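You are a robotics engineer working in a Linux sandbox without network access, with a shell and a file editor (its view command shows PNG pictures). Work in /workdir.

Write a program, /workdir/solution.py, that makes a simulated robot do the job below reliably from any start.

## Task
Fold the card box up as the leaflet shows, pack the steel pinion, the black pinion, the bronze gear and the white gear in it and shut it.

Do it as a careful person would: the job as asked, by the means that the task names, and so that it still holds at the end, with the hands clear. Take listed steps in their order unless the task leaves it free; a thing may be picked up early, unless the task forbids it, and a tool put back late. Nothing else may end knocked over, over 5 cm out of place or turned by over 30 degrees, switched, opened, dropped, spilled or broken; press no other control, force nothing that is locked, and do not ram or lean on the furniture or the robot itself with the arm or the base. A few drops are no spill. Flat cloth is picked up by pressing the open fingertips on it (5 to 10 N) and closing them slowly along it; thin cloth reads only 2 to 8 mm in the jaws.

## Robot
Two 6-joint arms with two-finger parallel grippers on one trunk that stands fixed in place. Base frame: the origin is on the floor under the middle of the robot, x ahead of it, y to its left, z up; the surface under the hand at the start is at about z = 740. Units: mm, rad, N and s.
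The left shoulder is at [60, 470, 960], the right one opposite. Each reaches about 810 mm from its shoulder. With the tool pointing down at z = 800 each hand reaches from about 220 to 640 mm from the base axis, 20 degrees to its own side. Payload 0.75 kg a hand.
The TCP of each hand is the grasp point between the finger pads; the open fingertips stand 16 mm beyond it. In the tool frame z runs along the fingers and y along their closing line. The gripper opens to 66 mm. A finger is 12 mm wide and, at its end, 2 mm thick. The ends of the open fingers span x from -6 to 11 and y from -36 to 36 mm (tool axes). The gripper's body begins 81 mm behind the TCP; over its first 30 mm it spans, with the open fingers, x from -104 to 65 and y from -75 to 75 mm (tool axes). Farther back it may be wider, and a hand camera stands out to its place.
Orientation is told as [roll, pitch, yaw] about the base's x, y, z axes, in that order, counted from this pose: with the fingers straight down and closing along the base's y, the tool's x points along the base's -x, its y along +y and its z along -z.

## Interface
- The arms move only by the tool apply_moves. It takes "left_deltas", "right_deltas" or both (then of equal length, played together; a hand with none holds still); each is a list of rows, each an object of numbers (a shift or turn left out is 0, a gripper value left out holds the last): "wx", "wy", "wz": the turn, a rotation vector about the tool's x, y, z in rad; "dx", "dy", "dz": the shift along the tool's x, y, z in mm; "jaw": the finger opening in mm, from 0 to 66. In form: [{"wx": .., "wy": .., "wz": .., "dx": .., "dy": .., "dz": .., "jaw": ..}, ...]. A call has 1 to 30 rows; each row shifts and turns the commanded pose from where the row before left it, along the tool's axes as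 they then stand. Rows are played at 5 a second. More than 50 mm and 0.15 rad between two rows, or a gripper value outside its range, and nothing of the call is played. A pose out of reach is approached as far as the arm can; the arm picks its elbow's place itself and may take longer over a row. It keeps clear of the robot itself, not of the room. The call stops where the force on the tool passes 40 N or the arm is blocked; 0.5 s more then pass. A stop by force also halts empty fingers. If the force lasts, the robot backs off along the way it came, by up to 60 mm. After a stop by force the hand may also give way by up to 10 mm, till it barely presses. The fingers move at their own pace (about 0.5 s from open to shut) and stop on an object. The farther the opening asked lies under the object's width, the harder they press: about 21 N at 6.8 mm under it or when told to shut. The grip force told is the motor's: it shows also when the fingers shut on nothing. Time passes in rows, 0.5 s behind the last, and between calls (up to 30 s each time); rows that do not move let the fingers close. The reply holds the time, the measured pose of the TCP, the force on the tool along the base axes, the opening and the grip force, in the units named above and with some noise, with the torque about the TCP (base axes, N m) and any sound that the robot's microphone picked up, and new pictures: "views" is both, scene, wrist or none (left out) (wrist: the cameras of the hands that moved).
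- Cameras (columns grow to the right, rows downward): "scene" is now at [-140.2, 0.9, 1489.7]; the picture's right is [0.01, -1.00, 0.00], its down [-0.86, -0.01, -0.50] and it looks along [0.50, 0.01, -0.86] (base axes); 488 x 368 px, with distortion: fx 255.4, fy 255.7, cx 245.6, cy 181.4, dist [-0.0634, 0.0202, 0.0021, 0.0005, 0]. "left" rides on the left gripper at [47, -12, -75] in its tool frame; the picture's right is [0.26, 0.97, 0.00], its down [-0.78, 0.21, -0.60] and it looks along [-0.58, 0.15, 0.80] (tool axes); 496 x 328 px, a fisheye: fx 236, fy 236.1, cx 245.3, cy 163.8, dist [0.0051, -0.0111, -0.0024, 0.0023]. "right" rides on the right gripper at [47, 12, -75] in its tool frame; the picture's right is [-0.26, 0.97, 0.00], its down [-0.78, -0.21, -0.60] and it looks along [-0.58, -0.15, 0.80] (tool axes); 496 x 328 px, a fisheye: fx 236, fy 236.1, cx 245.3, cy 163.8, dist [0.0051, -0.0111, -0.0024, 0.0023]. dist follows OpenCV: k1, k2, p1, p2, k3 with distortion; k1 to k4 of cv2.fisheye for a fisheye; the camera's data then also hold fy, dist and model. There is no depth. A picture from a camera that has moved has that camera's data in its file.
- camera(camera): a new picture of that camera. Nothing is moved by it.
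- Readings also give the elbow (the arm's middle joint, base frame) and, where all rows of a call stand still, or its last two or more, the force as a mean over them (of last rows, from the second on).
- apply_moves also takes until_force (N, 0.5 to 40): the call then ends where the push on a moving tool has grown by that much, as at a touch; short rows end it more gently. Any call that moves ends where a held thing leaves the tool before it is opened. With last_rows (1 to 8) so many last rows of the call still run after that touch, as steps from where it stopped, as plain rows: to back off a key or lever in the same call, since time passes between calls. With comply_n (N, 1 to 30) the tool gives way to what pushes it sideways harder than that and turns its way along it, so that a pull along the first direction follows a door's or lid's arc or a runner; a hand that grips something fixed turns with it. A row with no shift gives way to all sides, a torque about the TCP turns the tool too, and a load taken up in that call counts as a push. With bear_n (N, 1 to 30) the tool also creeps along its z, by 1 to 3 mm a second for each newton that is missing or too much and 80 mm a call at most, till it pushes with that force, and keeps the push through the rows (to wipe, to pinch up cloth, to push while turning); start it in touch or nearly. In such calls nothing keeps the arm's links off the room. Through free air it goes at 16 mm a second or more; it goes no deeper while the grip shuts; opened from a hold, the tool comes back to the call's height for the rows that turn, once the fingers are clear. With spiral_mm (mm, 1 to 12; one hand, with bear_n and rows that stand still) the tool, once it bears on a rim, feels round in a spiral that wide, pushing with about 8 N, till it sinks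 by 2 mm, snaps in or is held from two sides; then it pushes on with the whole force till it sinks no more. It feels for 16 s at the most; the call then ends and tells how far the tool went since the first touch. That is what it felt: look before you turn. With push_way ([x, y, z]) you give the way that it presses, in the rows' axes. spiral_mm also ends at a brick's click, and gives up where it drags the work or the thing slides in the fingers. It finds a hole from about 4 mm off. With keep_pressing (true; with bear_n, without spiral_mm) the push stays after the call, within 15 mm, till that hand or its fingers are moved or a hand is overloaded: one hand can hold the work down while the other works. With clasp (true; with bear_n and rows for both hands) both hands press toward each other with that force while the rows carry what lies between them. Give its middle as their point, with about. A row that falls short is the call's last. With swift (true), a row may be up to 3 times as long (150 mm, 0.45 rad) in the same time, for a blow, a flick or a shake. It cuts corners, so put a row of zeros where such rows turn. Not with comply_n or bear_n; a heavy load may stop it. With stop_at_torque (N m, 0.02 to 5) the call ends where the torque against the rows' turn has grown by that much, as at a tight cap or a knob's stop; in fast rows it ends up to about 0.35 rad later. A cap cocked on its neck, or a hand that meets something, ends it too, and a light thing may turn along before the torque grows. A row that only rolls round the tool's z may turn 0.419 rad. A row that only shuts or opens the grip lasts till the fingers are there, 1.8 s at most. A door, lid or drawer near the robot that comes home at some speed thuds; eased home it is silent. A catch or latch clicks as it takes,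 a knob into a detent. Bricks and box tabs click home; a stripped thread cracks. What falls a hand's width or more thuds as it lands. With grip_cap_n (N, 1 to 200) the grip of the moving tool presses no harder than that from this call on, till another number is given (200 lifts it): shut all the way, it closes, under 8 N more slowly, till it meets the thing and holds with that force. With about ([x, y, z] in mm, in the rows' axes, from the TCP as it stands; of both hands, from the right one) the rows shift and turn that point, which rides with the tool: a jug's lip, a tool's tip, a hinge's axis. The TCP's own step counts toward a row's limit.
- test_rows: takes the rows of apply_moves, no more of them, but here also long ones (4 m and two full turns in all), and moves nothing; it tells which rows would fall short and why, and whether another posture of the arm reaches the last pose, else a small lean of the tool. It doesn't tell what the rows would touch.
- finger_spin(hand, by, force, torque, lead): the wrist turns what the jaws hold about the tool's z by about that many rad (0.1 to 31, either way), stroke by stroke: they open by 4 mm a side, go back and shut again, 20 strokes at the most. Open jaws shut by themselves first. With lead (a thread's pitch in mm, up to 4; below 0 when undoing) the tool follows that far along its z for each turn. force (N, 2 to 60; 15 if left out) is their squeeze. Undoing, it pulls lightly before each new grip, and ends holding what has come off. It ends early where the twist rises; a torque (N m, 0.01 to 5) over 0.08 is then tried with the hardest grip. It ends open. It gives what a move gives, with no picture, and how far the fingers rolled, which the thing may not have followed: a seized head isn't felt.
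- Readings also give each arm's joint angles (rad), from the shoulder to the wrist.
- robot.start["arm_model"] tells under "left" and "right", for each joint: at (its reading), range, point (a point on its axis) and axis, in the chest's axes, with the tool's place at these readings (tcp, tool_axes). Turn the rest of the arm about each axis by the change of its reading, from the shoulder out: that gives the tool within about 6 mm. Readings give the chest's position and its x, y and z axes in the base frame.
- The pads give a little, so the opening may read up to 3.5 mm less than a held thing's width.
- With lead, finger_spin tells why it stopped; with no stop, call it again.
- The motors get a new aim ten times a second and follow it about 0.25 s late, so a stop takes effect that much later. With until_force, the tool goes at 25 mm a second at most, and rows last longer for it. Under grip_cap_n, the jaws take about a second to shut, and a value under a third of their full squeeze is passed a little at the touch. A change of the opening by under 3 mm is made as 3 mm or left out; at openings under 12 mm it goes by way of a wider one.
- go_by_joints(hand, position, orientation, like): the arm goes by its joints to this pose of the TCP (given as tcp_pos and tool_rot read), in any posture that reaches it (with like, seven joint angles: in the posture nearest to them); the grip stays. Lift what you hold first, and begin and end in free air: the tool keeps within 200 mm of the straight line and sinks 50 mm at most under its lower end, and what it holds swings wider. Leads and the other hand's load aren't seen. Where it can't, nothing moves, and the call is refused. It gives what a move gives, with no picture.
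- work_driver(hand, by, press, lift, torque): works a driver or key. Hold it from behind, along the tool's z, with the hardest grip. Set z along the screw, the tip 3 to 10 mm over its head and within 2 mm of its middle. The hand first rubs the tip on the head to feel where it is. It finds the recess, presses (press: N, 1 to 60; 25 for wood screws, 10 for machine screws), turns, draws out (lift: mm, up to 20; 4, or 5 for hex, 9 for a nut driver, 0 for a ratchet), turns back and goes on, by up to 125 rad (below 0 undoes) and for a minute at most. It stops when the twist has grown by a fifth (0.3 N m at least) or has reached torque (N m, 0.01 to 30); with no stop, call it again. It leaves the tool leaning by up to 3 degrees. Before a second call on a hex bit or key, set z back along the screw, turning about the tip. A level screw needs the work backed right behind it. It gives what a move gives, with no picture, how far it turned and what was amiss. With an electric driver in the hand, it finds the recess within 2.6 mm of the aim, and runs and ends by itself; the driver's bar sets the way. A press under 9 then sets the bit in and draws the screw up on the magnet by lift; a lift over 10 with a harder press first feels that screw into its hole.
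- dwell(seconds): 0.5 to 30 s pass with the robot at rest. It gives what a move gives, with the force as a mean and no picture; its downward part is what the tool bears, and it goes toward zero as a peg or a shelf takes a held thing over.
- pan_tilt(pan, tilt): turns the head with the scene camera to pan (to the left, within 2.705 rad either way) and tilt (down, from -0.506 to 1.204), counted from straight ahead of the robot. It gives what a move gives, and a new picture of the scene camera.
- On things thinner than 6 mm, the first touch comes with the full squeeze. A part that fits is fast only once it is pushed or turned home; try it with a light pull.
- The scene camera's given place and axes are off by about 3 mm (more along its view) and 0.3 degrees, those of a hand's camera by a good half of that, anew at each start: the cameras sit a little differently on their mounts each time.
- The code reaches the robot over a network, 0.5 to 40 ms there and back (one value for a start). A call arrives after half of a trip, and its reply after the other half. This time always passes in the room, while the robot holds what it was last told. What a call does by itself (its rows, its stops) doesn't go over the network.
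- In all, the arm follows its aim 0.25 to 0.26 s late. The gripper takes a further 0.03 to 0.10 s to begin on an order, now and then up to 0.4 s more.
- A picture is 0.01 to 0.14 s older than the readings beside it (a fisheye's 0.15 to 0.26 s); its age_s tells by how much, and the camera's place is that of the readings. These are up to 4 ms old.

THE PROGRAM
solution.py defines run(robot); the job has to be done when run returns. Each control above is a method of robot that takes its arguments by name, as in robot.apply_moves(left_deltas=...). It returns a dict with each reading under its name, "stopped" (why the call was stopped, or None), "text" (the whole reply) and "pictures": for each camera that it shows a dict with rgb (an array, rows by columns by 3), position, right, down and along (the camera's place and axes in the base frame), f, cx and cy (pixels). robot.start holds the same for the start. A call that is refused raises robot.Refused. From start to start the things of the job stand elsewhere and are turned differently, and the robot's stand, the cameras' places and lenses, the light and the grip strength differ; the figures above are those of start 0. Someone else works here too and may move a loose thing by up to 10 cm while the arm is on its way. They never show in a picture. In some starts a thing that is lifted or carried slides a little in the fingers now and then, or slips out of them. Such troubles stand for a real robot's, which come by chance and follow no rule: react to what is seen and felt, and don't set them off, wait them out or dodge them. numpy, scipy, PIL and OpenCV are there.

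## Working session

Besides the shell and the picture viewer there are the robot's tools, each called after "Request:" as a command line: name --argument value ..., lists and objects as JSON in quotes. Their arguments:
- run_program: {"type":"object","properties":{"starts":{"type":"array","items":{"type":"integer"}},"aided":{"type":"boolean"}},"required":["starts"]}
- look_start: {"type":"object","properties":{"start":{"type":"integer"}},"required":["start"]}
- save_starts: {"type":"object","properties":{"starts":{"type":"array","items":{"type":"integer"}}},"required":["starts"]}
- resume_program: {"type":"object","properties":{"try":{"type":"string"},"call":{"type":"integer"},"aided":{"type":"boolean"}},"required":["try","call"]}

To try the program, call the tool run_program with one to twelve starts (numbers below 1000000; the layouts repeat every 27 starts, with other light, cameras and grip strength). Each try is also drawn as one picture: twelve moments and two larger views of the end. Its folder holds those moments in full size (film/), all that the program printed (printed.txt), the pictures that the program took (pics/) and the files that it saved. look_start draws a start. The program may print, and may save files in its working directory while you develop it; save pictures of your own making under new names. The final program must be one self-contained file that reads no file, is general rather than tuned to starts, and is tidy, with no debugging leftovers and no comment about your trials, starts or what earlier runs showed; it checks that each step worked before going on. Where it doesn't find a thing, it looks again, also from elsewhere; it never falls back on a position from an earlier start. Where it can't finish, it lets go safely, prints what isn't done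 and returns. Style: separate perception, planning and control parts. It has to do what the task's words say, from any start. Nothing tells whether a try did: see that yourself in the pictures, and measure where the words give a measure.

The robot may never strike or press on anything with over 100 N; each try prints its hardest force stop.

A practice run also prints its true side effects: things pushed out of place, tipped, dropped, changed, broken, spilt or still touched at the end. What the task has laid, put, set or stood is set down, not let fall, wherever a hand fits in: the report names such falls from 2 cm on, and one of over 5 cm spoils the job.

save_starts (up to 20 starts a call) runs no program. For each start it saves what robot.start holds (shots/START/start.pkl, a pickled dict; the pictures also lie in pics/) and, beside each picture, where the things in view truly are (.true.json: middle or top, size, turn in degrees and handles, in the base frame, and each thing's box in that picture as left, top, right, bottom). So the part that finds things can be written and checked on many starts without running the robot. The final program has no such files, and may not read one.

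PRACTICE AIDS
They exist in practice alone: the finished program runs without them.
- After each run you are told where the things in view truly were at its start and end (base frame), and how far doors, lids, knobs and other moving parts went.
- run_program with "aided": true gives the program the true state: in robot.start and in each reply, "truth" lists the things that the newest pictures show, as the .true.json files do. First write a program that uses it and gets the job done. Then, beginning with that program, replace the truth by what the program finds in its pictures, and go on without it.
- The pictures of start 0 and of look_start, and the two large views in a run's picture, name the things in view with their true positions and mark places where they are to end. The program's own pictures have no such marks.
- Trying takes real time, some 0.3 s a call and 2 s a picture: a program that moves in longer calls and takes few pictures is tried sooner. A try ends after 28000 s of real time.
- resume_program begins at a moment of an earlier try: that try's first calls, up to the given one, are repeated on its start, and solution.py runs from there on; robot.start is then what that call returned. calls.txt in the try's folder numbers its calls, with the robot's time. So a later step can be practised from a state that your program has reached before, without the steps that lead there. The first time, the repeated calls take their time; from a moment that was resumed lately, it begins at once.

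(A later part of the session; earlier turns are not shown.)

```bash
cd /workdir && cat src/a_geometry.py src/c_control.py
```

```text
"""Fold a die-cut mailer box, pack four gears in it and shut it.

Parts: geometry (arm, camera and box models), perception, control, plan.
Units are mm and rad; crease angles and tool leans are given in degrees.
"""
import cv2
import numpy as np
from scipy.ndimage import map_coordinates
from scipy.optimize import least_squares
from scipy.spatial.transform import Rotation

# ----------------------------------------------------------------------------
# Geometry
# ----------------------------------------------------------------------------
HANDS = ("left", "right")
TABLE = 740.0
CARD = 2.9
TIP, TIP_X = 16.0, 4.5
EX, EY, EZ = np.eye(3)
TOOL_DOWN = np.diag([-1.0, 1.0, -1.0])
FLANGE = np.array([[0.0, 0, 1], [0, 1, 0], [-1, 0, 0]])


def vec(*values):
    return np.array(values, float)


def unit(v):
    v = np.asarray(v, float)
    return v / np.linalg.norm(v, axis=-1, keepdims=True)


def turn(rotvec):
    return cv2.Rodrigues(np.asarray(rotvec, float))[0]


def rotvec_of(matrix):
    return Rotation.from_matrix(matrix).as_rotvec()


def frame(rotation=np.eye(3), position=(0, 0, 0)):
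    pose = np.eye(4)
    pose[:3, :3], pose[:3, 3] = rotation, position
    return pose


def apply(pose, points):
    return np.asarray(points, float) @ pose[:3, :3].T + pose[:3, 3]


def table_frame(x, y, yaw):
    return frame(turn(EZ * yaw), (x, y, TABLE))


def blend(a, b, share):
    swing = rotvec_of(a[:3, :3].T @ b[:3, :3])
    return frame(a[:3, :3] @ turn(swing * share), a[:3, 3] + share * (b[:3, 3] - a[:3, 3]))


def distance(a, b):
    """Shift and turn between two poses."""
    return (np.linalg.norm(a[:3, 3] - b[:3, 3]),
            np.linalg.norm(rotvec_of(a[:3, :3].T @ b[:3, :3])))


def side_of(hand):
    return 1.0 if hand == "left" else -1.0


def shoulder(hand):
    return vec(60, 470 * side_of(hand), 960)


def forward(hand, q):
    """Tool pose for the six joint angles."""
    sign = -side_of(hand)
    r = turn(EZ * sign * q[0]) @ turn(EY * q[1])
    p = shoulder(hand) + r @ vec(59.5, 0, 300)
    r = r @ turn(EY * (q[2] - np.pi / 2))
    p = p + 300 * r[:, 0]
    r = r @ turn(EX * sign * q[3]) @ turn(EY * q[4]) @ turn(EX * sign * q[5])
    return frame(r @ FLANGE, p + 200 * r[:, 0])


def jacobian(hand, q, point):
    """How a point of the tool (tool axes) moves with each joint, in mm per rad."""
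    here = apply(forward(hand, q), point)
    return np.array([apply(forward(hand, q + 1e-4 * e), point) - here for e in np.eye(6)]) / 1e-4


def inverse(hand, pose):
    """Joint angles (elbow up) for a tool pose; the arm is stretched if it is too far."""
    sign = -side_of(hand)
    wrist = pose[:3, 3] - 200 * pose[:3, 2] - shoulder(hand)
    azimuth, out = np.arctan2(wrist[1], wrist[0]), np.hypot(wrist[0], wrist[1])
    upper, span = np.hypot(59.5, 300), np.linalg.norm(wrist)
    bend = np.arccos(min(1.0, (upper ** 2 + span ** 2 - 300 ** 2) / (2 * upper * span)))
    rise = np.arctan2(wrist[2], out) + bend
    fore = np.arctan2(wrist[2] - upper * np.sin(rise), out - upper * np.cos(rise))
    q1 = np.arctan2(300, 59.5) - rise
    m = (turn(EZ * azimuth) @ turn(-EY * fore)).T @ pose[:3, :3] @ FLANGE.T
    return vec(sign * azimuth, q1, np.pi / 2 - fore - q1, sign * np.arctan2(m[1, 0], -m[2, 0]),
               np.arccos(np.clip(m[0, 0], -1, 1)), sign * np.arctan2(m[0, 1], m[0, 2]))


def read_pose(reply, hand):
    rotation = Rotation.from_euler("xyz", reply[hand + "_tool_rot"]).as_matrix()
    return frame(rotation @ TOOL_DOWN, reply[hand + "_tcp_pos"])


def attitude(heading, lean_x=0.0, lean_y=0.0):
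    """Tool axes: fingers down, the hand camera looking toward `heading` (0 is +x), then
    leant so that the fingers point toward +x by lean_x and toward +y by lean_y (degrees)."""
    lean = np.radians(vec(lean_y, -lean_x, 0))
    return turn(lean) @ turn(EZ * np.radians(heading)) @ TOOL_DOWN


def tip_pose(point, rotation, across=0.0):
    """Tool pose that puts the middle between the fingertips, or a place `across` it along
    the closing line, at a point."""
    return frame(rotation, np.asarray(point, float) - rotation @ vec(TIP_X, across, TIP))


class Camera:
    """A picture with its lens model and its pose in the base frame."""

    def __init__(self, data):
        u, _, vt = np.linalg.svd(np.array([data["right"], data["down"], data["along"]], float).T)
        self.pose = frame(u @ vt, data["position"])
        self.focal = vec(data["f"], data.get("fy", data["f"]))
        self.centre = vec(data["cx"], data["cy"])
        self.dist = np.asarray(data.get("dist", np.zeros(5)), float)
        self.fisheye = data.get("model") == "fisheye"
        self.rgb = data["rgb"]

    def _distort(self, ab):
        k, r2 = self.dist, (ab ** 2).sum(-1, keepdims=True)
        a, b = ab[..., :1], ab[..., 1:]
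        skew = np.concatenate([2 * k[2] * a * b + k[3] * (r2 + 2 * a * a),
                               k[2] * (r2 + 2 * b * b) + 2 * k[3] * a * b], -1)
        return ab * (1 + r2 * (k[0] + r2 * (k[1] + r2 * k[4]))) + skew

    def _stretch(self, angle):
        k, a2 = self.dist, angle ** 2
        return 1 + a2 * (k[0] + a2 * (k[1] + a2 * (k[2] + a2 * k[3])))

    def project(self, points, pose=None):
        pose = self.pose if pose is None else pose
        local = (np.asarray(points, float) - pose[:3, 3]) @ pose[:3, :3]
        if self.fisheye:
            out = np.maximum(np.linalg.norm(local[..., :2], axis=-1, keepdims=True), 1e-9)
            angle = np.arctan2(out, local[..., 2:])
            flat = local[..., :2] / out * angle * self._stretch(np.minimum(angle, 1.5))
        else:
            flat = self._distort(np.clip(local[..., :2] / np.maximum(local[..., 2:], 1), -2, 2))
        return flat * self.focal + self.centre

    def rays(self, pixels):
        flat = (np.asarray(pixels, float) - self.centre) / self.focal
        if self.fisheye:
            out = np.maximum(np.linalg.norm(flat, axis=-1, keepdims=True), 1e-9)
            angle = out
            for _ in range(6):
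                angle = out / self._stretch(angle)
            local = np.concatenate([flat / out * np.sin(angle), np.cos(angle)], -1)
        else:
            ab = flat
            for _ in range(8):
                ab = ab + flat - self._distort(ab)
            local = unit(np.concatenate([ab, np.ones_like(ab[..., :1])], -1))
        return local @ self.pose[:3, :3].T

    def on_level(self, pixels, z):
        rays, eye = self.rays(pixels), self.pose[:3, 3]
        return eye + rays * (z - eye[2]) / np.minimum(rays[..., 2:], -1e-3)


def mirrored(half):
    return half + [(-x, y) for x, y in reversed(half)]


def blank_panels():
    """name: (parent, point on the crease, crease axis, outline) in the flat blank.

    The box frame lies on the table under the middle of the floor panel, with y toward the lid.
    """
    panels = {
        "floor": (None, None, None, mirrored([(81.5, 81.5), (81.5, -81.5)])),
        "front": ("floor", (0, -81.5), -EX, mirrored([(82.5, -81.5), (82.5, -134.7)])),
        "rim": ("front", (0, -134.7), -EX, mirrored([(78.7, -134.7), (78.7, -141.4)])),
        "inner": ("rim", (0, -141.4), -EX, mirrored(
            [(78.5, -141.4), (76.3, -193), (61, -193), (60, -196), (29, -196), (28, -193)])),
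        "back": ("floor", (0, 81.5), EX, mirrored([(81.5, 134.6), (81.5, 81.5)])),
        "lid": ("back", (0, 134.6), EX, mirrored([(77, 287.4), (77, 134.6)])),
        "flap": ("lid", (0, 287.4), EX, mirrored([(60.5, 330), (72, 287.4)])),
    }
    wing = [(77, 277.5), (121.3, 262), (121.3, 189), (117, 179), (112, 169), (106, 159),
            (100, 151.5), (93, 145.5), (86, 141), (77, 138.5)]
    ear = [(84.5, 78.2), (84.5, 137), (122.5, 137), (133, 118), (133, 78.2)]
    for name, s in (("far", 1), ("near", -1)):
        side = [(81.5 * s, 78.2), (135 * s, 78.2), (135 * s, -78.2), (81.5 * s, -78.2)]
        panels[name + " side"] = ("floor", (81.5 * s, 0), -s * EY, side)
        panels[name + " wing"] = ("lid", (77 * s, 0), -s * EY, [(s * x, y) for x, y in wing])
        for end, e in (("back", 1), ("front", -1)):
            panels[f"{name} {end} ear"] = (name + " side", (0, 78.2 * e), e * EX,
                                           [(s * x, e * y) for x, y in ear])
    return panels


PANELS = blank_panels()


class Box:
    """Where the box lies and how far each crease is folded."""

    def __init__(self, place, angles=None):
        self.place = np.array(place, float)
        self.angles = {name: 0.0 for name in PANELS if name != "floor"}
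        self.angles.update(angles or {})

    @property
    def pose(self):
        return table_frame(*self.place)

    def folded(self, angles):
        return Box(self.place, {**self.angles, **angles})

    def panel_frames(self):
        """For each panel, the map from the flat blank to the box frame."""
        frames = {"floor": np.eye(4)}
        for name, (parent, point, axis, _) in PANELS.items():
            if parent:
                pivot, r = vec(*point, CARD / 2), turn(axis * np.radians(self.angles[name]))
                frames[name] = frames[parent] @ frame(r, pivot - r @ pivot)
        return frames


# ----------------------------------------------------------------------------
# Control
# ----------------------------------------------------------------------------
# How far a joint's aim must lead it while the joint moves up or down (rad).
LEAD_UP = vec(3.0, 11.5, 11.0, 4.0, 4.5, 4.0) / 1000
LEAD_DOWN = -vec(3.5, 27.5, 8.0, 4.0, 7.0, 4.0) / 1000
STIFFNESS = vec(160, 300, 400, 85, 100, 80)  # N m per rad
OPEN = 66.0


class Failure(Exception):
    """A step could not be done."""


class Step:
    """A point of a path: true tool pose, finger opening and the force to press with."""

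    def __init__(self, pose=None, jaw=None, push=None):
        self.pose, self.jaw, self.push = pose, jaw, push


class Arm:
    """One arm: its readings, its calibration and the pose that it is commanded to."""

    def __init__(self, hand, reply):
        self.hand = hand
        self.zero = np.zeros(6)
        self.mount = np.eye(4)
        self.read(reply)
        self.aim = read_pose(reply, hand)
        self.goal = self.q.copy()
        self.lead = np.zeros(6)
        self.jaw = OPEN
        self.push = np.zeros(3)

    def read(self, reply):
        self.q = inverse(self.hand, read_pose(reply, self.hand))
        self.opening = reply[self.hand + "_opening"]
        self.force = np.array(reply[self.hand + "_ft_force"])

    @property
    def pose(self):
        return forward(self.hand, self.q + self.zero)

    @property
    def target(self):
        return forward(self.hand, self.goal + self.zero)

    def joints_for(self, pose):
        q = inverse(self.hand, pose) - self.zero
        if q[2] < 0.27 or q[1] > 1.2 or not 0.1 < q[4] < 2.17 or max(abs(q[3]), abs(q[5])) > 3.02:
            raise Failure(f"the {self.hand} arm cannot reach {np.round(pose[:3, 3])}")
        return q

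    def aim_for(self, q, push):
        """The command that brings the joints to q against their friction and presses there."""
        step = q - self.goal
        full = np.where(step > 0, LEAD_UP, LEAD_DOWN)
        self.lead += (full - self.lead) * np.minimum(1, np.abs(step) / 0.003)
        self.goal, self.push = q, push
        return forward(self.hand, q + self.lead + self.strain())

    def strain(self):
        if not self.push.any():
            return np.zeros(6)
        return jacobian(self.hand, self.goal, EZ * TIP) @ self.push / 1000 / STIFFNESS

    def row_to(self, aim, jaw):
        step = np.linalg.inv(self.aim) @ aim
        self.aim, self.jaw = aim, jaw
        values = [*step[:3, 3], *rotvec_of(step[:3, :3]), jaw]
        return dict(zip(("dx", "dy", "dz", "wx", "wy", "wz", "jaw"), map(float, values)))

    def resync(self):
        """Take the command to be where the joints' readings and their friction put it."""
        self.goal = self.q.copy()
        self.aim = forward(self.hand, self.q + self.lead + self.strain())

    def halt(self):
        """After a stop the robot commands the pose that it reads."""
        self.lead, self.push = np.zeros(6), np.zeros(3)
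        self.resync()


class Rig:
    """Moves both arms along paths of true tool poses and takes pictures."""

    def __init__(self, robot):
        self.robot = robot
        self.reply = robot.start
        self.arms = {hand: Arm(hand, robot.start) for hand in HANDS}

    def take(self, reply):
        self.reply = reply
        for arm in self.arms.values():
            arm.read(reply)

    def play(self, paths, speed=150.0, rest=0, together=False, **options):
        """Run {hand: [pose or Step, ...]}; True if nothing stopped the arms.

        With `together` the hands reach each of their steps at the same time.
        """
        legs = {hand: self._legs(hand, path, speed) for hand, path in paths.items()}
        if together:
            counts = np.max([[leg[2] for leg in way] for way in legs.values()], 0)
            legs = {hand: [(a, b, n) for (a, b, _), n in zip(way, counts)] for hand, way in legs.items()}
        tracks = {hand: self._track(hand, way) for hand, way in legs.items()}
        count = max(map(len, tracks.values())) + rest
        for track in tracks.values():
            track += track[-1:] * (count - len(track))
        rows = {hand: [] for hand in paths}
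        for k in range(count):
            moves = {}
            for hand, track in tracks.items():
                arm, (q, jaw, push) = self.arms[hand], track[k]
                moves[hand] = (arm.aim, arm.aim_for(q, push), jaw)
            parts = int(np.max([np.divide(distance(a, b), (48, 0.145))
                                for a, b, _ in moves.values()])) + 1
            for hand, (a, b, jaw) in moves.items():
                rows[hand] += [self.arms[hand].row_to(blend(a, b, (i + 1) / parts), jaw)
                               for i in range(parts)]
            if max(map(len, rows.values())) > 26 or k == count - 1:
                if not self._send(rows, options):
                    return False
                rows = {hand: [] for hand in paths}
        return True

    def _legs(self, hand, path, speed):
        """A path as (from, to, number of rows), with what its steps leave out filled in."""
        arm = self.arms[hand]
        legs, last = [], Step(arm.target, arm.jaw, arm.push)
        for step in path:
            step = step if isinstance(step, Step) else Step(step)
            step = Step(last.pose if step.pose is None else step.pose,
                        last.jaw if step.jaw is None else step.jaw,
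                        last.push if step.push is None else np.asarray(step.push, float))
            shift, swing = distance(last.pose, step.pose)
            size = max(shift, swing * 280, 2 * np.linalg.norm(step.push - last.push))
            legs.append((last, step, max(1, int(np.ceil(size * 5 / speed - 0.01)))))
            last = step
        return legs

    def _track(self, hand, legs):
        """Rows of (joints, jaw, push) along straight lines."""
        return [(self.arms[hand].joints_for(blend(a.pose, b.pose, share)),
                 a.jaw + share * (b.jaw - a.jaw), a.push + share * (b.push - a.push))
                for a, b, count in legs for share in np.arange(1, count + 1) / count]

    def _send(self, rows, options):
        self.take(self.robot.apply_moves(**{h + "_deltas": r for h, r in rows.items()}, **options))
        for hand in rows:
            if self.reply["stopped"]:
                self.arms[hand].halt()
            elif f"{hand} hand out of reach" in self.reply["text"]:
                self.arms[hand].resync()
        return not self.reply["stopped"] and "out of reach" not in self.reply["text"]

    def go(self, paths, speed=200.0, within=None):
        """Move through free air, then correct until the tools are within so many mm."""
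        clear = self.play(paths, speed, rest=1 if within else 0)
        goals = {hand: self.arms[hand].target for hand in paths}
        for attempt in range(4 if within and clear else 0):
            off = {}
            for hand, goal in goals.items():
                arm = self.arms[hand]
                if np.linalg.norm(apply(arm.pose, EZ * TIP) - apply(goal, EZ * TIP)) > within:
                    arm.resync()
                    off[hand] = [goal]
            if not off:
                break
            self.play(off, speed, rest=1)
        return clear

    def touch(self, paths, force=6.0):
        """End the paths just over a surface and settle the fingertips on it."""
        self.play({hand: path + [Step(push=-force * EZ)] for hand, path in paths.items()}, 60, rest=1)
        for hand in paths:
            self.arms[hand].goal = self.arms[hand].q.copy()

    def wait(self, seconds):
        self.take(self.robot.dwell(seconds=seconds))

    def picture(self, name):
        camera = Camera(self.robot.camera(camera=name)["pictures"][name])
        camera.name = name
        if name in self.arms:
            arm = self.arms[name]
            camera.q = arm.q.copy()
            camera.in_tool = np.linalg.inv(forward(name, arm.q)) @ camera.pose
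            camera.pose = arm.pose @ arm.mount @ camera.in_tool
        return camera
```

```bash
cd /workdir && cat src/d_plan.py dev/p1.py dev/dbg.py build.py
```

```text
# ----------------------------------------------------------------------------
# Planning: tool paths in the box frame
# ----------------------------------------------------------------------------
SIDES = {"near": -1, "far": 1}
FREE = np.zeros(3)
EAR_LEAN = {"near": 8, "far": 5}


def at(box, point, rotation, finger=None, jaw=None, push=None):
    """A step with the fingertips' middle, or the tip on the side `finger`, at a point."""
    across = 0.0 if finger is None else np.sign(rotation[:, 1] @ finger) * jaw / 2
    force = None if push is None else box.pose[:3, :3] @ np.asarray(push, float)
    return Step(box.pose @ tip_pose(point, rotation, across), jaw, force)


def swung(out, degrees):
    """Direction of a panel that lay along `out` and is raised, and the way that it moves."""
    a = np.radians(degrees)
    return out * np.cos(a) + EZ * np.sin(a), EZ * np.cos(a) - out * np.sin(a)


def leaning(hand, lean, lean_x=0.0):
    """Fingers closing along x and pointing away from the hand's own side, its bulk outward."""
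    s = side_of(hand)
    return attitude(90 * s, lean_x, -lean * s)


class Folder:
    def __init__(self, rig):
        self.rig = rig
        self.box = None

    def tip(self, hand, finger=None):
        arm = self.rig.arms[hand]
        pose = np.linalg.inv(self.box.pose) @ arm.pose
        across = 0.0 if finger is None else np.sign(pose[:3, 1] @ finger) * arm.jaw / 2
        return apply(pose, (TIP_X, across, TIP))

    def hold(self, hand, x, y, rotation, force, high=70):
        rig, box = self.rig, self.box
        rig.go({hand: [at(box, (x, y, high), rotation, jaw=0), at(box, (x, y, 16), rotation)]})
        rig.touch({hand: [at(box, (x, y, 7), rotation)]})
        rig.play({hand: [Step(push=-force * EZ)]}, 100)

    def release(self, hand, rise=80):
        arm = self.rig.arms[hand]
        lifted = frame(position=EZ * rise) @ arm.target
        self.rig.play({hand: [Step(push=FREE), lifted]}, 150)

    def drag(self, place, spots):
        """Slide the box to a place under the fingertips of both hands."""
        rig, start = self.rig, self.box
        rotations = {hand: leaning(hand, 15, -10) for hand in spots}

        def over(box, hand, z):
            return tip_pose(apply(box.pose, (*spots[hand], z)), rotations[hand])

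        rig.go({hand: [Step(over(start, hand, 90), 0), over(start, hand, 16)] for hand in spots})
        rig.touch({hand: [over(start, hand, 6)] for hand in spots}, 7)
        paths = {}
        for hand in spots:
            slip = rig.arms[hand].target @ np.linalg.inv(over(start, hand, 0))
            paths[hand] = []
            for share in np.arange(1, 7) / 6:
                box = Box(start.place + share * (place - start.place))
                way = over(box, hand, 0)[:3, 3] - over(start, hand, 0)[:3, 3]
                pull = 2.5 * way / max(np.linalg.norm(way), 5)
                paths[hand].append(Step(slip @ over(box, hand, 0), push=pull - 7 * EZ))
        rig.play(paths, 70, rest=1, together=True)
        rig.play({hand: [Step(push=FREE), frame(position=75 * EZ) @ rig.arms[hand].target] for hand in spots})
        self.box = Box(place, start.angles)

    def pry(self, hand, holder, hinge, out, width, rotation, upto, aside=FREE, room=3):
        """Raise a flat panel by friction on its edge until it keeps a gap, then set the
        fingertip down in front of that gap. The holder's fingers rest on the floor."""
        rig, box = self.rig, self.box
        other = rig.arms[holder]

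        def finger(point, push=None):
            return at(box, point, rotation, out, OPEN, push)

        def on_edge(rise, down=0.0):
            angle = np.degrees(np.arcsin(rise / width))
            along, way = swung(out, angle)
            return finger(hinge + (width - 1.5) * along, min(angle / 5, 5) * way - 13 * along - down * EZ)

        foot = hinge + (width + 6) * out
        rig.go({hand: [finger(foot + 70 * EZ), finger(foot + 15 * EZ)]}, within=2)
        rig.touch({hand: [finger(foot + 6 * EZ)]}, 10)
        way = box.pose[:3, :3] @ out
        rig.play({holder: [Step(frame(position=11 * way) @ other.target, push=4 * way - 7 * EZ)]}, 30, rest=1)
        other.goal = other.q.copy()
        hinge = self.tip(hand, out) - width * out
        rig.play({hand: [on_edge(0, 10)], holder: [Step(push=9 * way - 25 * EZ)]}, 50, rest=1)
        for rise in (2, 5, 9, 13, *np.arange(15, width - 3, 2.0)):
            rig.play({hand: [on_edge(rise)]}, 20)
            reach = self.tip(hand, out) - hinge
            if np.hypot(reach @ out, reach[2]) < width - 15:
                raise Failure("the finger slipped off the edge")
            if reach[2] > width * np.sin(np.radians(upto)):
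                break
        self.note("lifted", hand, out)
        rig.wait(6)
        top = self.tip(hand, out)
        hinge = top - np.sqrt(width ** 2 - reach[2] ** 2) * out - reach[2] * EZ
        foot = hinge + (width + room) * out
        rig.play({hand: [finger(top, FREE), finger(foot + reach[2] * EZ)], holder: [Step(push=-22 * EZ)]}, 60)
        other.goal = other.q.copy()
        rig.touch({hand: [finger(foot + aside + 9 * EZ), finger(foot + aside + 3 * EZ)]}, 5)
        return hinge + aside

    def fold_side(self, name, rotation):
        rig, out = self.rig, EX * SIDES[name]
        hinge = self.pry("right", "left", 81.5 * out - 12 * EY, out, 53.5, rotation, 18, -18 * EY)

        def finger(angle, radius, push=FREE, jaw=OPEN):
            return at(self.box, hinge + radius * swung(out, angle)[0], rotation, out, jaw, push)

        scoop = [finger(a, 52, min(a / 4, 5) * swung(out, a)[1] - 12 * swung(out, a)[0])
                 for a in (0, 1, 2, 3, 5, 8, 12, 16, 20, 25, 30)]
        rig.play({"right": scoop, "left": [Step(push=self.box.pose[:3, :3] @ out * 6 - 25 * EZ)]}, 40, rest=1)
        self.note("scooped", "right", out)
        sweep = []
        for a in (*range(40, 141, 10), 148):
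            along, way = swung(out, a)
            push = np.interp(a, (130, 148), (5, 16)) * way - np.interp(a, (30, 70), (12, 0)) * along
            sweep.append(finger(a - 2, np.interp(a, (30, 80), (52, 42)), push, np.interp(a, (50, 90), (OPEN, 26))))
        rig.play({"right": sweep, "left": [Step(push=-25 * EZ)]}, 70, rest=1)
        self.note("swept", "right", out)
        reach = self.tip("right", out) - hinge
        print("angle", np.degrees(np.arctan2(reach[2], reach @ out)) + 2, hinge)
        rig.wait(6)
        self.note("held", "right", out)
        back = [finger(a, 44, FREE, np.interp(a, (80, 125), (50, 26))) for a in (135, 120, 105, 90, 78)]
        rig.play({"right": back + [finger(82, 87, jaw=50)]}, 150)
        self.note("left", "right", out)

    def fold_ear(self, name, end, upto=146):
        rig, box, out = self.rig, self.box, EX * SIDES[name]
        hand = "left" if end > 0 else "right"
        hinge = 81.5 * out + 78.2 * end * EY + 1.5 * EZ
        lean = np.radians(EAR_LEAN[name])

        def grip(angle, jaw, high=30, force=0.0):
            up, inward = swung(out, np.interp(angle, (0, 45), (box.angles[name + " side"], 86)))

            def toward(degrees):
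                return end * EY * np.cos(np.radians(degrees)) + inward * np.sin(np.radians(degrees))

            along = toward(max(angle, 10))
            z = along * np.sin(lean) - up * np.cos(lean)
            x = (along * np.cos(lean) + up * np.sin(lean)) * SIDES[name]
            return at(box, hinge + high * up + 45 * toward(angle), np.array([x, np.cross(z, x), z]).T,
                      jaw=jaw, push=force * toward(angle + 90))

        start = box.angles[f"{name} {'back' if end > 0 else 'front'} ear"]
        rig.go({hand: [grip(start, 44, 90), grip(start, 44)]}, within=2)
        rig.play({hand: [Step(jaw=0)]}, rest=3)
        for a0, a1 in ((start, 45), (45, upto)):
            rig.play({hand: [grip(a, 0, force=4) for a in np.linspace(a0, a1, 9)[1:]]}, 150, rest=1)
        rig.wait(6)
        self.note("held", hand)
        rig.play({hand: [grip(a, 0) for a in np.linspace(upto, 88, 5)[1:]]}, 200)
        rig.play({hand: [grip(88, 24), grip(88, 24), grip(88, 24, 90)]}, 150)
        self.note("left", hand)

    def raise_front(self):
        rig, out = self.rig, -EY
        hinge = self.pry("right", "left", 138 * out, out, 55, attitude(15, -13, 10), 36, room=16)
        hinge = hinge - 56.5 * out

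        def finger(angle, radius, lean, jaw=40):
            return at(self.box, hinge + radius * swung(out, angle)[0], attitude(0, -10, lean), out, jaw, FREE)

        rig.play({"right": [finger(3, 128, 12, OPEN), finger(1.5, 126, 35)]}, 120)
        self.note("ready", "right", out)
        rig.play({"right": [finger(1, 106, 35), finger(5, 98, 35), finger(14, 92, 35), finger(25, 88, 35)]}, 40, rest=1)
        self.note("scooped", "right", out)
        rig.play({"right": [finger(a, 86, np.interp(a, (40, 100), (35, 24))) for a in range(35, 106, 10)]}, 80, rest=1)
        self.note("raised", "right", out)
        rig.wait(5)
        rig.play({"right": [finger(a, 86, 24) for a in (90, 75, 60)] + [finger(68, 135, 20)]}, 120)
        self.note("left", "right", out)

    def roll_front(self):
        rig, box = self.rig, self.box

        def fingers(front, bend, radius, lean, force, back=0.0):
            """The leading tip on the inner wall, the other finger behind the front wall."""
            wall = box.folded({"front": front, "rim": bend / 2, "inner": bend / 2}).panel_frames()["inner"]
            point = apply(wall, (0, -141.4 - radius, -back))
            behind = np.interp(bend, (100, 130), (-110, -82))
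            jaw = min(OPEN, (point[1] - behind) / np.cos(np.radians(lean))) if bend > 95 else OPEN
            return at(box, point, attitude(0, -5, lean), EY, jaw, force * wall[:3, 2] * (1, bend < 125, 1))

        rig.go({"right": [fingers(45, 15, 90, 22, 0, 15), fingers(45, 15, 27, 22, 0, 15)]})
        for poses in (((52, 23, 27, 22, 0), (70, 28, 27, 22, 3), (88, 32, 27, 24, 5), (92, 48, 27, 26, 8), (92, 62, 27, 26, 8)),
                      ((88, 76, 27, 26, 8), (83, 90, 27, 24, 8), (81, 104, 27, 22, 8)),
                      ((83, 118, 27, 21, 9), (87, 132, 27, 20, 9)),
                      ((90, 144, 30, 14, 12), (90, 154, 34, 8, 12)),
                      ((90, 164, 38, 3, 12), (90, 172, 41, 0, 12)),
                      ((90, 180, 44, 0, 12),)):
            rig.play({"right": [fingers(*pose) for pose in poses]}, 50, rest=1)
            self.note("rolled", "right", EY)
            if poses[0][1] == 118:
                rig.play({"left": [Step(push=FREE), at(box, (0, 45, 65), leaning("left", 26)),
                                   at(box, (0, 120, 100), leaning("left", 26))]})
        rig.play({"right": [Step(jaw=0)]}, 50, rest=3)
        self.note("pinched", "right", EY)

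    def note(self, *args):
        pass
def sides(F):
    rig=F.rig
    for name,x,y,r,hl in (('near',408,45,attitude(105,8,15),33),('far',354,-80,attitude(78,-12,21),28)):
        h=leaning('left',hl); s=SIDES[name]
        for attempt in range(3):
            F.drag(vec(x,y,0),{'left':(0,200),'right':(0,-60)}); F.look(); F.note('drag')
            rig.go({'right':[at(F.box,(s*60,-130,100),attitude(0,0,10)),at(F.box,(s*60,-130,100),r)]})
            F.hold('left',0,16,h,7)
            try: F.fold_side(name,r); ok=True
            except Failure as e: print('FAIL',e); F.release('right',70); ok=False
            F.release('left',70); rig.go({'left':[at(F.box,(0,200,100),h)],'right':[at(F.box,(0,-130,100),attitude(0,0,10))]}); F.look({name+' side':87,name+' front ear':-15,name+' back ear':-15}); F.mark(name)
            if ok: break
        if not DRY: assert F.box.angles[name+' side']>70
def ears(F):
    rig=F.rig
    for e in (-1,1):
        W,H=('right','left') if e<0 else ('left','right'); h=attitude(-90*e,0,26*e)
        F.drag(vec(375,45*e,0),{'left':(0,200),'right':(0,-135)}); F.look(); F.note('drag')
        rig.go({W:[at(F.box,(-20,150*e,100),attitude(0,0,-5*e))],H:[at(F.box,(0,-100*e,100),h)]})
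        F.hold(H,0,-40*e,h,26)
        for name in SIDES:
            if name=='far': rig.go({W:[at(F.box,(40,130*e,100),attitude(0,0,0))]})
            F.fold_ear(name,e); F.look({'%s %s ear'%(name,'front' if e<0 else 'back'):88})
        F.release(H,80)
        rig.go({W:[at(F.box,(0,170*e,100),attitude(0,0,-10*e))],H:[at(F.box,(0,-170*e,100),attitude(0,0,10*e))]}); F.look()
    F.mark('ears')
def front(F):
    rig=F.rig; h=attitude(90,0,-26)
    rig.go({'right':[at(F.box,(0,-170,100),attitude(0,0,10))],'left':[at(F.box,(0,100,100),h)]})
    F.hold('left',0,20,h,7)
    F.raise_front(); F.look(); F.mark('front')
    F.roll_front(); F.look(); F.mark('rolled')
def script(F):
    sides(F); ears(F); front(F)
# ---- dev helpers
import pickle, json, os, time
np.set_printoptions(precision=1, suppress=True, linewidth=200)
TRUE_NAMES={'front':'front wall','rim':'wall top','inner':'inner wall','back':'back wall','lid':'lid','flap':'lid flap','far side':'right side','near side':'left side','far wing':'right lid wing','near wing':'left lid wing','far back ear':'right back ear','near back ear':'left back ear','far front ear':'right front ear','near front ear':'left front ear'}
SHORT={'front':'Fr','rim':'Rim','inner':'In','back':'Bk','lid':'Lid','flap':'Fl','far side':'fS','near side':'nS','far wing':'fW','near wing':'nW','far back ear':'fB','near back ear':'nB','far front ear':'fF','near front ear':'nF'}
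STRICT=True
HIDE=set()
class Spy:
    """counts calls and keeps the truth"""
    def __init__(s, robot, n=0):
        s.r=robot; s.n=n; s.start=robot.start; s.Refused=robot.Refused; s.truth={}; s.fresh=set(); s.note(robot.start)
    def note(s, r):
        if 'truth' in r:
            s.fresh=set()
            for t in r['truth']: s.truth[t['name']]=t; s.fresh.add(t['name'])
    def __getattr__(s, name):
        f=getattr(s.r,name)
        def g(**k):
            r=f(**k); s.n+=1; s.note(r)
            if name!='camera':
                extra=[l for l in r['text'].split('\n') if not l.startswith(('t:','left_','right_','chest','head','left joints','right joints','truth'))]
                extra=[l for l in extra if not l.startswith('stops so far')]
                if extra: print('   [call %d]'%s.n, ' | '.join(extra)[:300])
                if STRICT and 'out of reach' in r['text']: raise SystemError('out of reach')
            return r
        return g
    def angles(s):
        return {k:s.truth['card box '+v]['now'] for k,v in TRUE_NAMES.items() if 'card box '+v in s.truth}
    def place(s):
        t=s.truth['card box']; c=np.array(t['centre'][:2]); yaw=np.radians(t['yaw'])
        A=[(0,0)];B=[c]
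        for n,p in (('front wall',(0,-81.5)),('back wall',(0,81.5)),('left side',(-81.5,0)),('right side',(81.5,0))):
            if 'card box '+n in s.fresh: A.append(p); B.append(s.truth['card box '+n]['pivot'][:2])
        if len(A)>2:
            A=np.array(A,float);B=np.array(B,float);a,b=A-A.mean(0),B-B.mean(0); yaw=np.arctan2((a[:,0]*b[:,1]-a[:,1]*b[:,0]).sum(),(a*b).sum())
            c=B.mean(0)-turn(EZ*yaw)[:2,:2]@A.mean(0)
        return vec(*c,yaw)
    def line(s):
        if 'card box' not in s.truth: return ''
        t=s.truth['card box']; p=s.place()
        return 'box(%.0f,%.0f,%.0f|%.1f t%s) '%(p[0],p[1],t['centre'][2],np.degrees(p[2]),t.get('tilt'))+' '.join('%s%s=%.0f'%('' if 'card box '+TRUE_NAMES[k] in s.fresh else '~',SHORT[k],v) for k,v in s.angles().items() if abs(v)>=1 and k not in HIDE)
def save_state(rig, name, **more):
    pickle.dump(dict(n=rig.robot.n, arms={h:dict(a.__dict__) for h,a in rig.arms.items()}, truth=rig.robot.truth, **more), open('state_%s.pkl'%name,'wb'))
    print('== state',name,'at call',rig.robot.n)
def load_state(robot):
    import base64
    st=pickle.loads(base64.b64decode(STATE))
    spy=Spy(robot,st['n']); spy.truth={**st['truth'],**spy.truth}; rig=Rig(spy)
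    for h,a in rig.arms.items(): a.__dict__.update(st['arms'][h])
    return rig,st
def tell(rig, label, box=None, hands=HANDS, across=0):
    o=''
    for h in hands:
        a=rig.arms[h]; inv=np.linalg.inv(box.pose) if box is not None else np.eye(4)
        t=apply(inv@a.pose,(TIP_X,across,TIP)); g=apply(inv@a.target,(TIP_X,across,TIP))
        o+=' %s tip%s err%s F%s j%.0f'%(h[0].upper(),t,t-g,a.force.round(),a.opening)
    print('#%d'%rig.robot.n,label,o,rig.robot.line())

def cal0(rig):
    rig.arms['right'].zero=vec(2.76,-0.28,0.45,-7.08,-2.3,-8.82)/100; rig.arms['left'].zero=vec(-0.03,1.44,-2.6,-3.41,4.43,2.43)/100
def tbox(rig): return Box(rig.robot.place(), rig.robot.angles())

def hand_cloud(jaw):
    P=[]
    def box(x0,x1,y0,y1,z0,z1,s=8):
        g=[np.linspace(a,b,max(2,int(abs(b-a)/s)+1)) for a,b in((x0,x1),(y0,y1),(z0,z1))]
        G=np.stack(np.meshgrid(*g,indexing='ij'),-1); m=np.zeros(G.shape[:3],bool); m[[0,-1]]=1; m[:,[0,-1]]=1; m[:,:,[0,-1]]=1; P.append(G[m])
    for z in np.linspace(16,-75,24):
        x0=np.interp(-z,[-16,52],[0,-30]); x1=np.interp(-z,[-16,52],[9,28]); yi=np.interp(-z,[-16,55],[0,5]); yo=np.interp(-z,[-16,30,55],[2,21,25])
        for s in (1,-1): box(x0,x1,s*(jaw/2+yi),s*(jaw/2+yo),z,z,6)
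    box(-30,20,-76,76,-75,-125); box(-104,-45,-25,25,-88,-132); box(38,62,-25,25,-71,-92); box(-35,35,-35,35,-125,-230); box(-70,-30,-20,20,-110,-140)
    return np.vstack(P)
def hand_gap(A,ja,Bp,jb):
    from scipy.spatial import cKDTree
    return cKDTree(apply(A,hand_cloud(ja))).query(apply(Bp,hand_cloud(jb)))[0].min()
DRY=False
class TrueFolder(Folder):
    def note(s,label,hand=None,finger=None):
        o=''
        if hand:
            a=s.rig.arms[hand]; e=s.box.pose[:3,:3].T@(apply(a.pose,EZ*TIP)-apply(a.target,EZ*TIP)); o='%s%s e%s F%s j%.0f'%(hand[0].upper(),s.tip(hand,finger).round(),e.round(),a.force.round(),a.opening)
        print('#%d'%s.rig.robot.n,label,o.replace('. ',' ').replace('.]',']'),s.rig.robot.line())
    def look(s,angles=None,place=None):
        s.rig.picture('scene'); s.box=tbox(s.rig)
    def mark(s,name): save_state(s.rig,name)
def run(robot):
    if STATE: rig,st=load_state(robot)
    else: rig=Rig(Spy(robot)); cal0(rig)
    F=TrueFolder(rig); F.box=tbox(rig)
    try: script(F)
    finally:
        for n in ('scene','left','right'): rig.picture(n)
        F.note('end'); F.mark('end')
#!/usr/bin/env python3
# build.py [exp.py [state.pkl]] : concatenates src (+ dev helpers and an experiment) into solution.py
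import sys,glob,base64,pickle
s=''.join(open(f).read() for f in sorted(glob.glob('/workdir/src/*.py')))
if len(sys.argv)>1:
    s+='\n\n'+open('/workdir/dev/dbg.py').read()
    if len(sys.argv)>2:
        b=open(sys.argv[2],'rb').read(); s+='\nSTATE=%r\n'%base64.b64encode(b); print('resume at call',pickle.loads(b)['n'])
    else: s+='\nSTATE=None\n'
    s+=open(sys.argv[1]).read()
compile(s,'solution.py','exec'); open('/workdir/solution.py','w').write(s)
```

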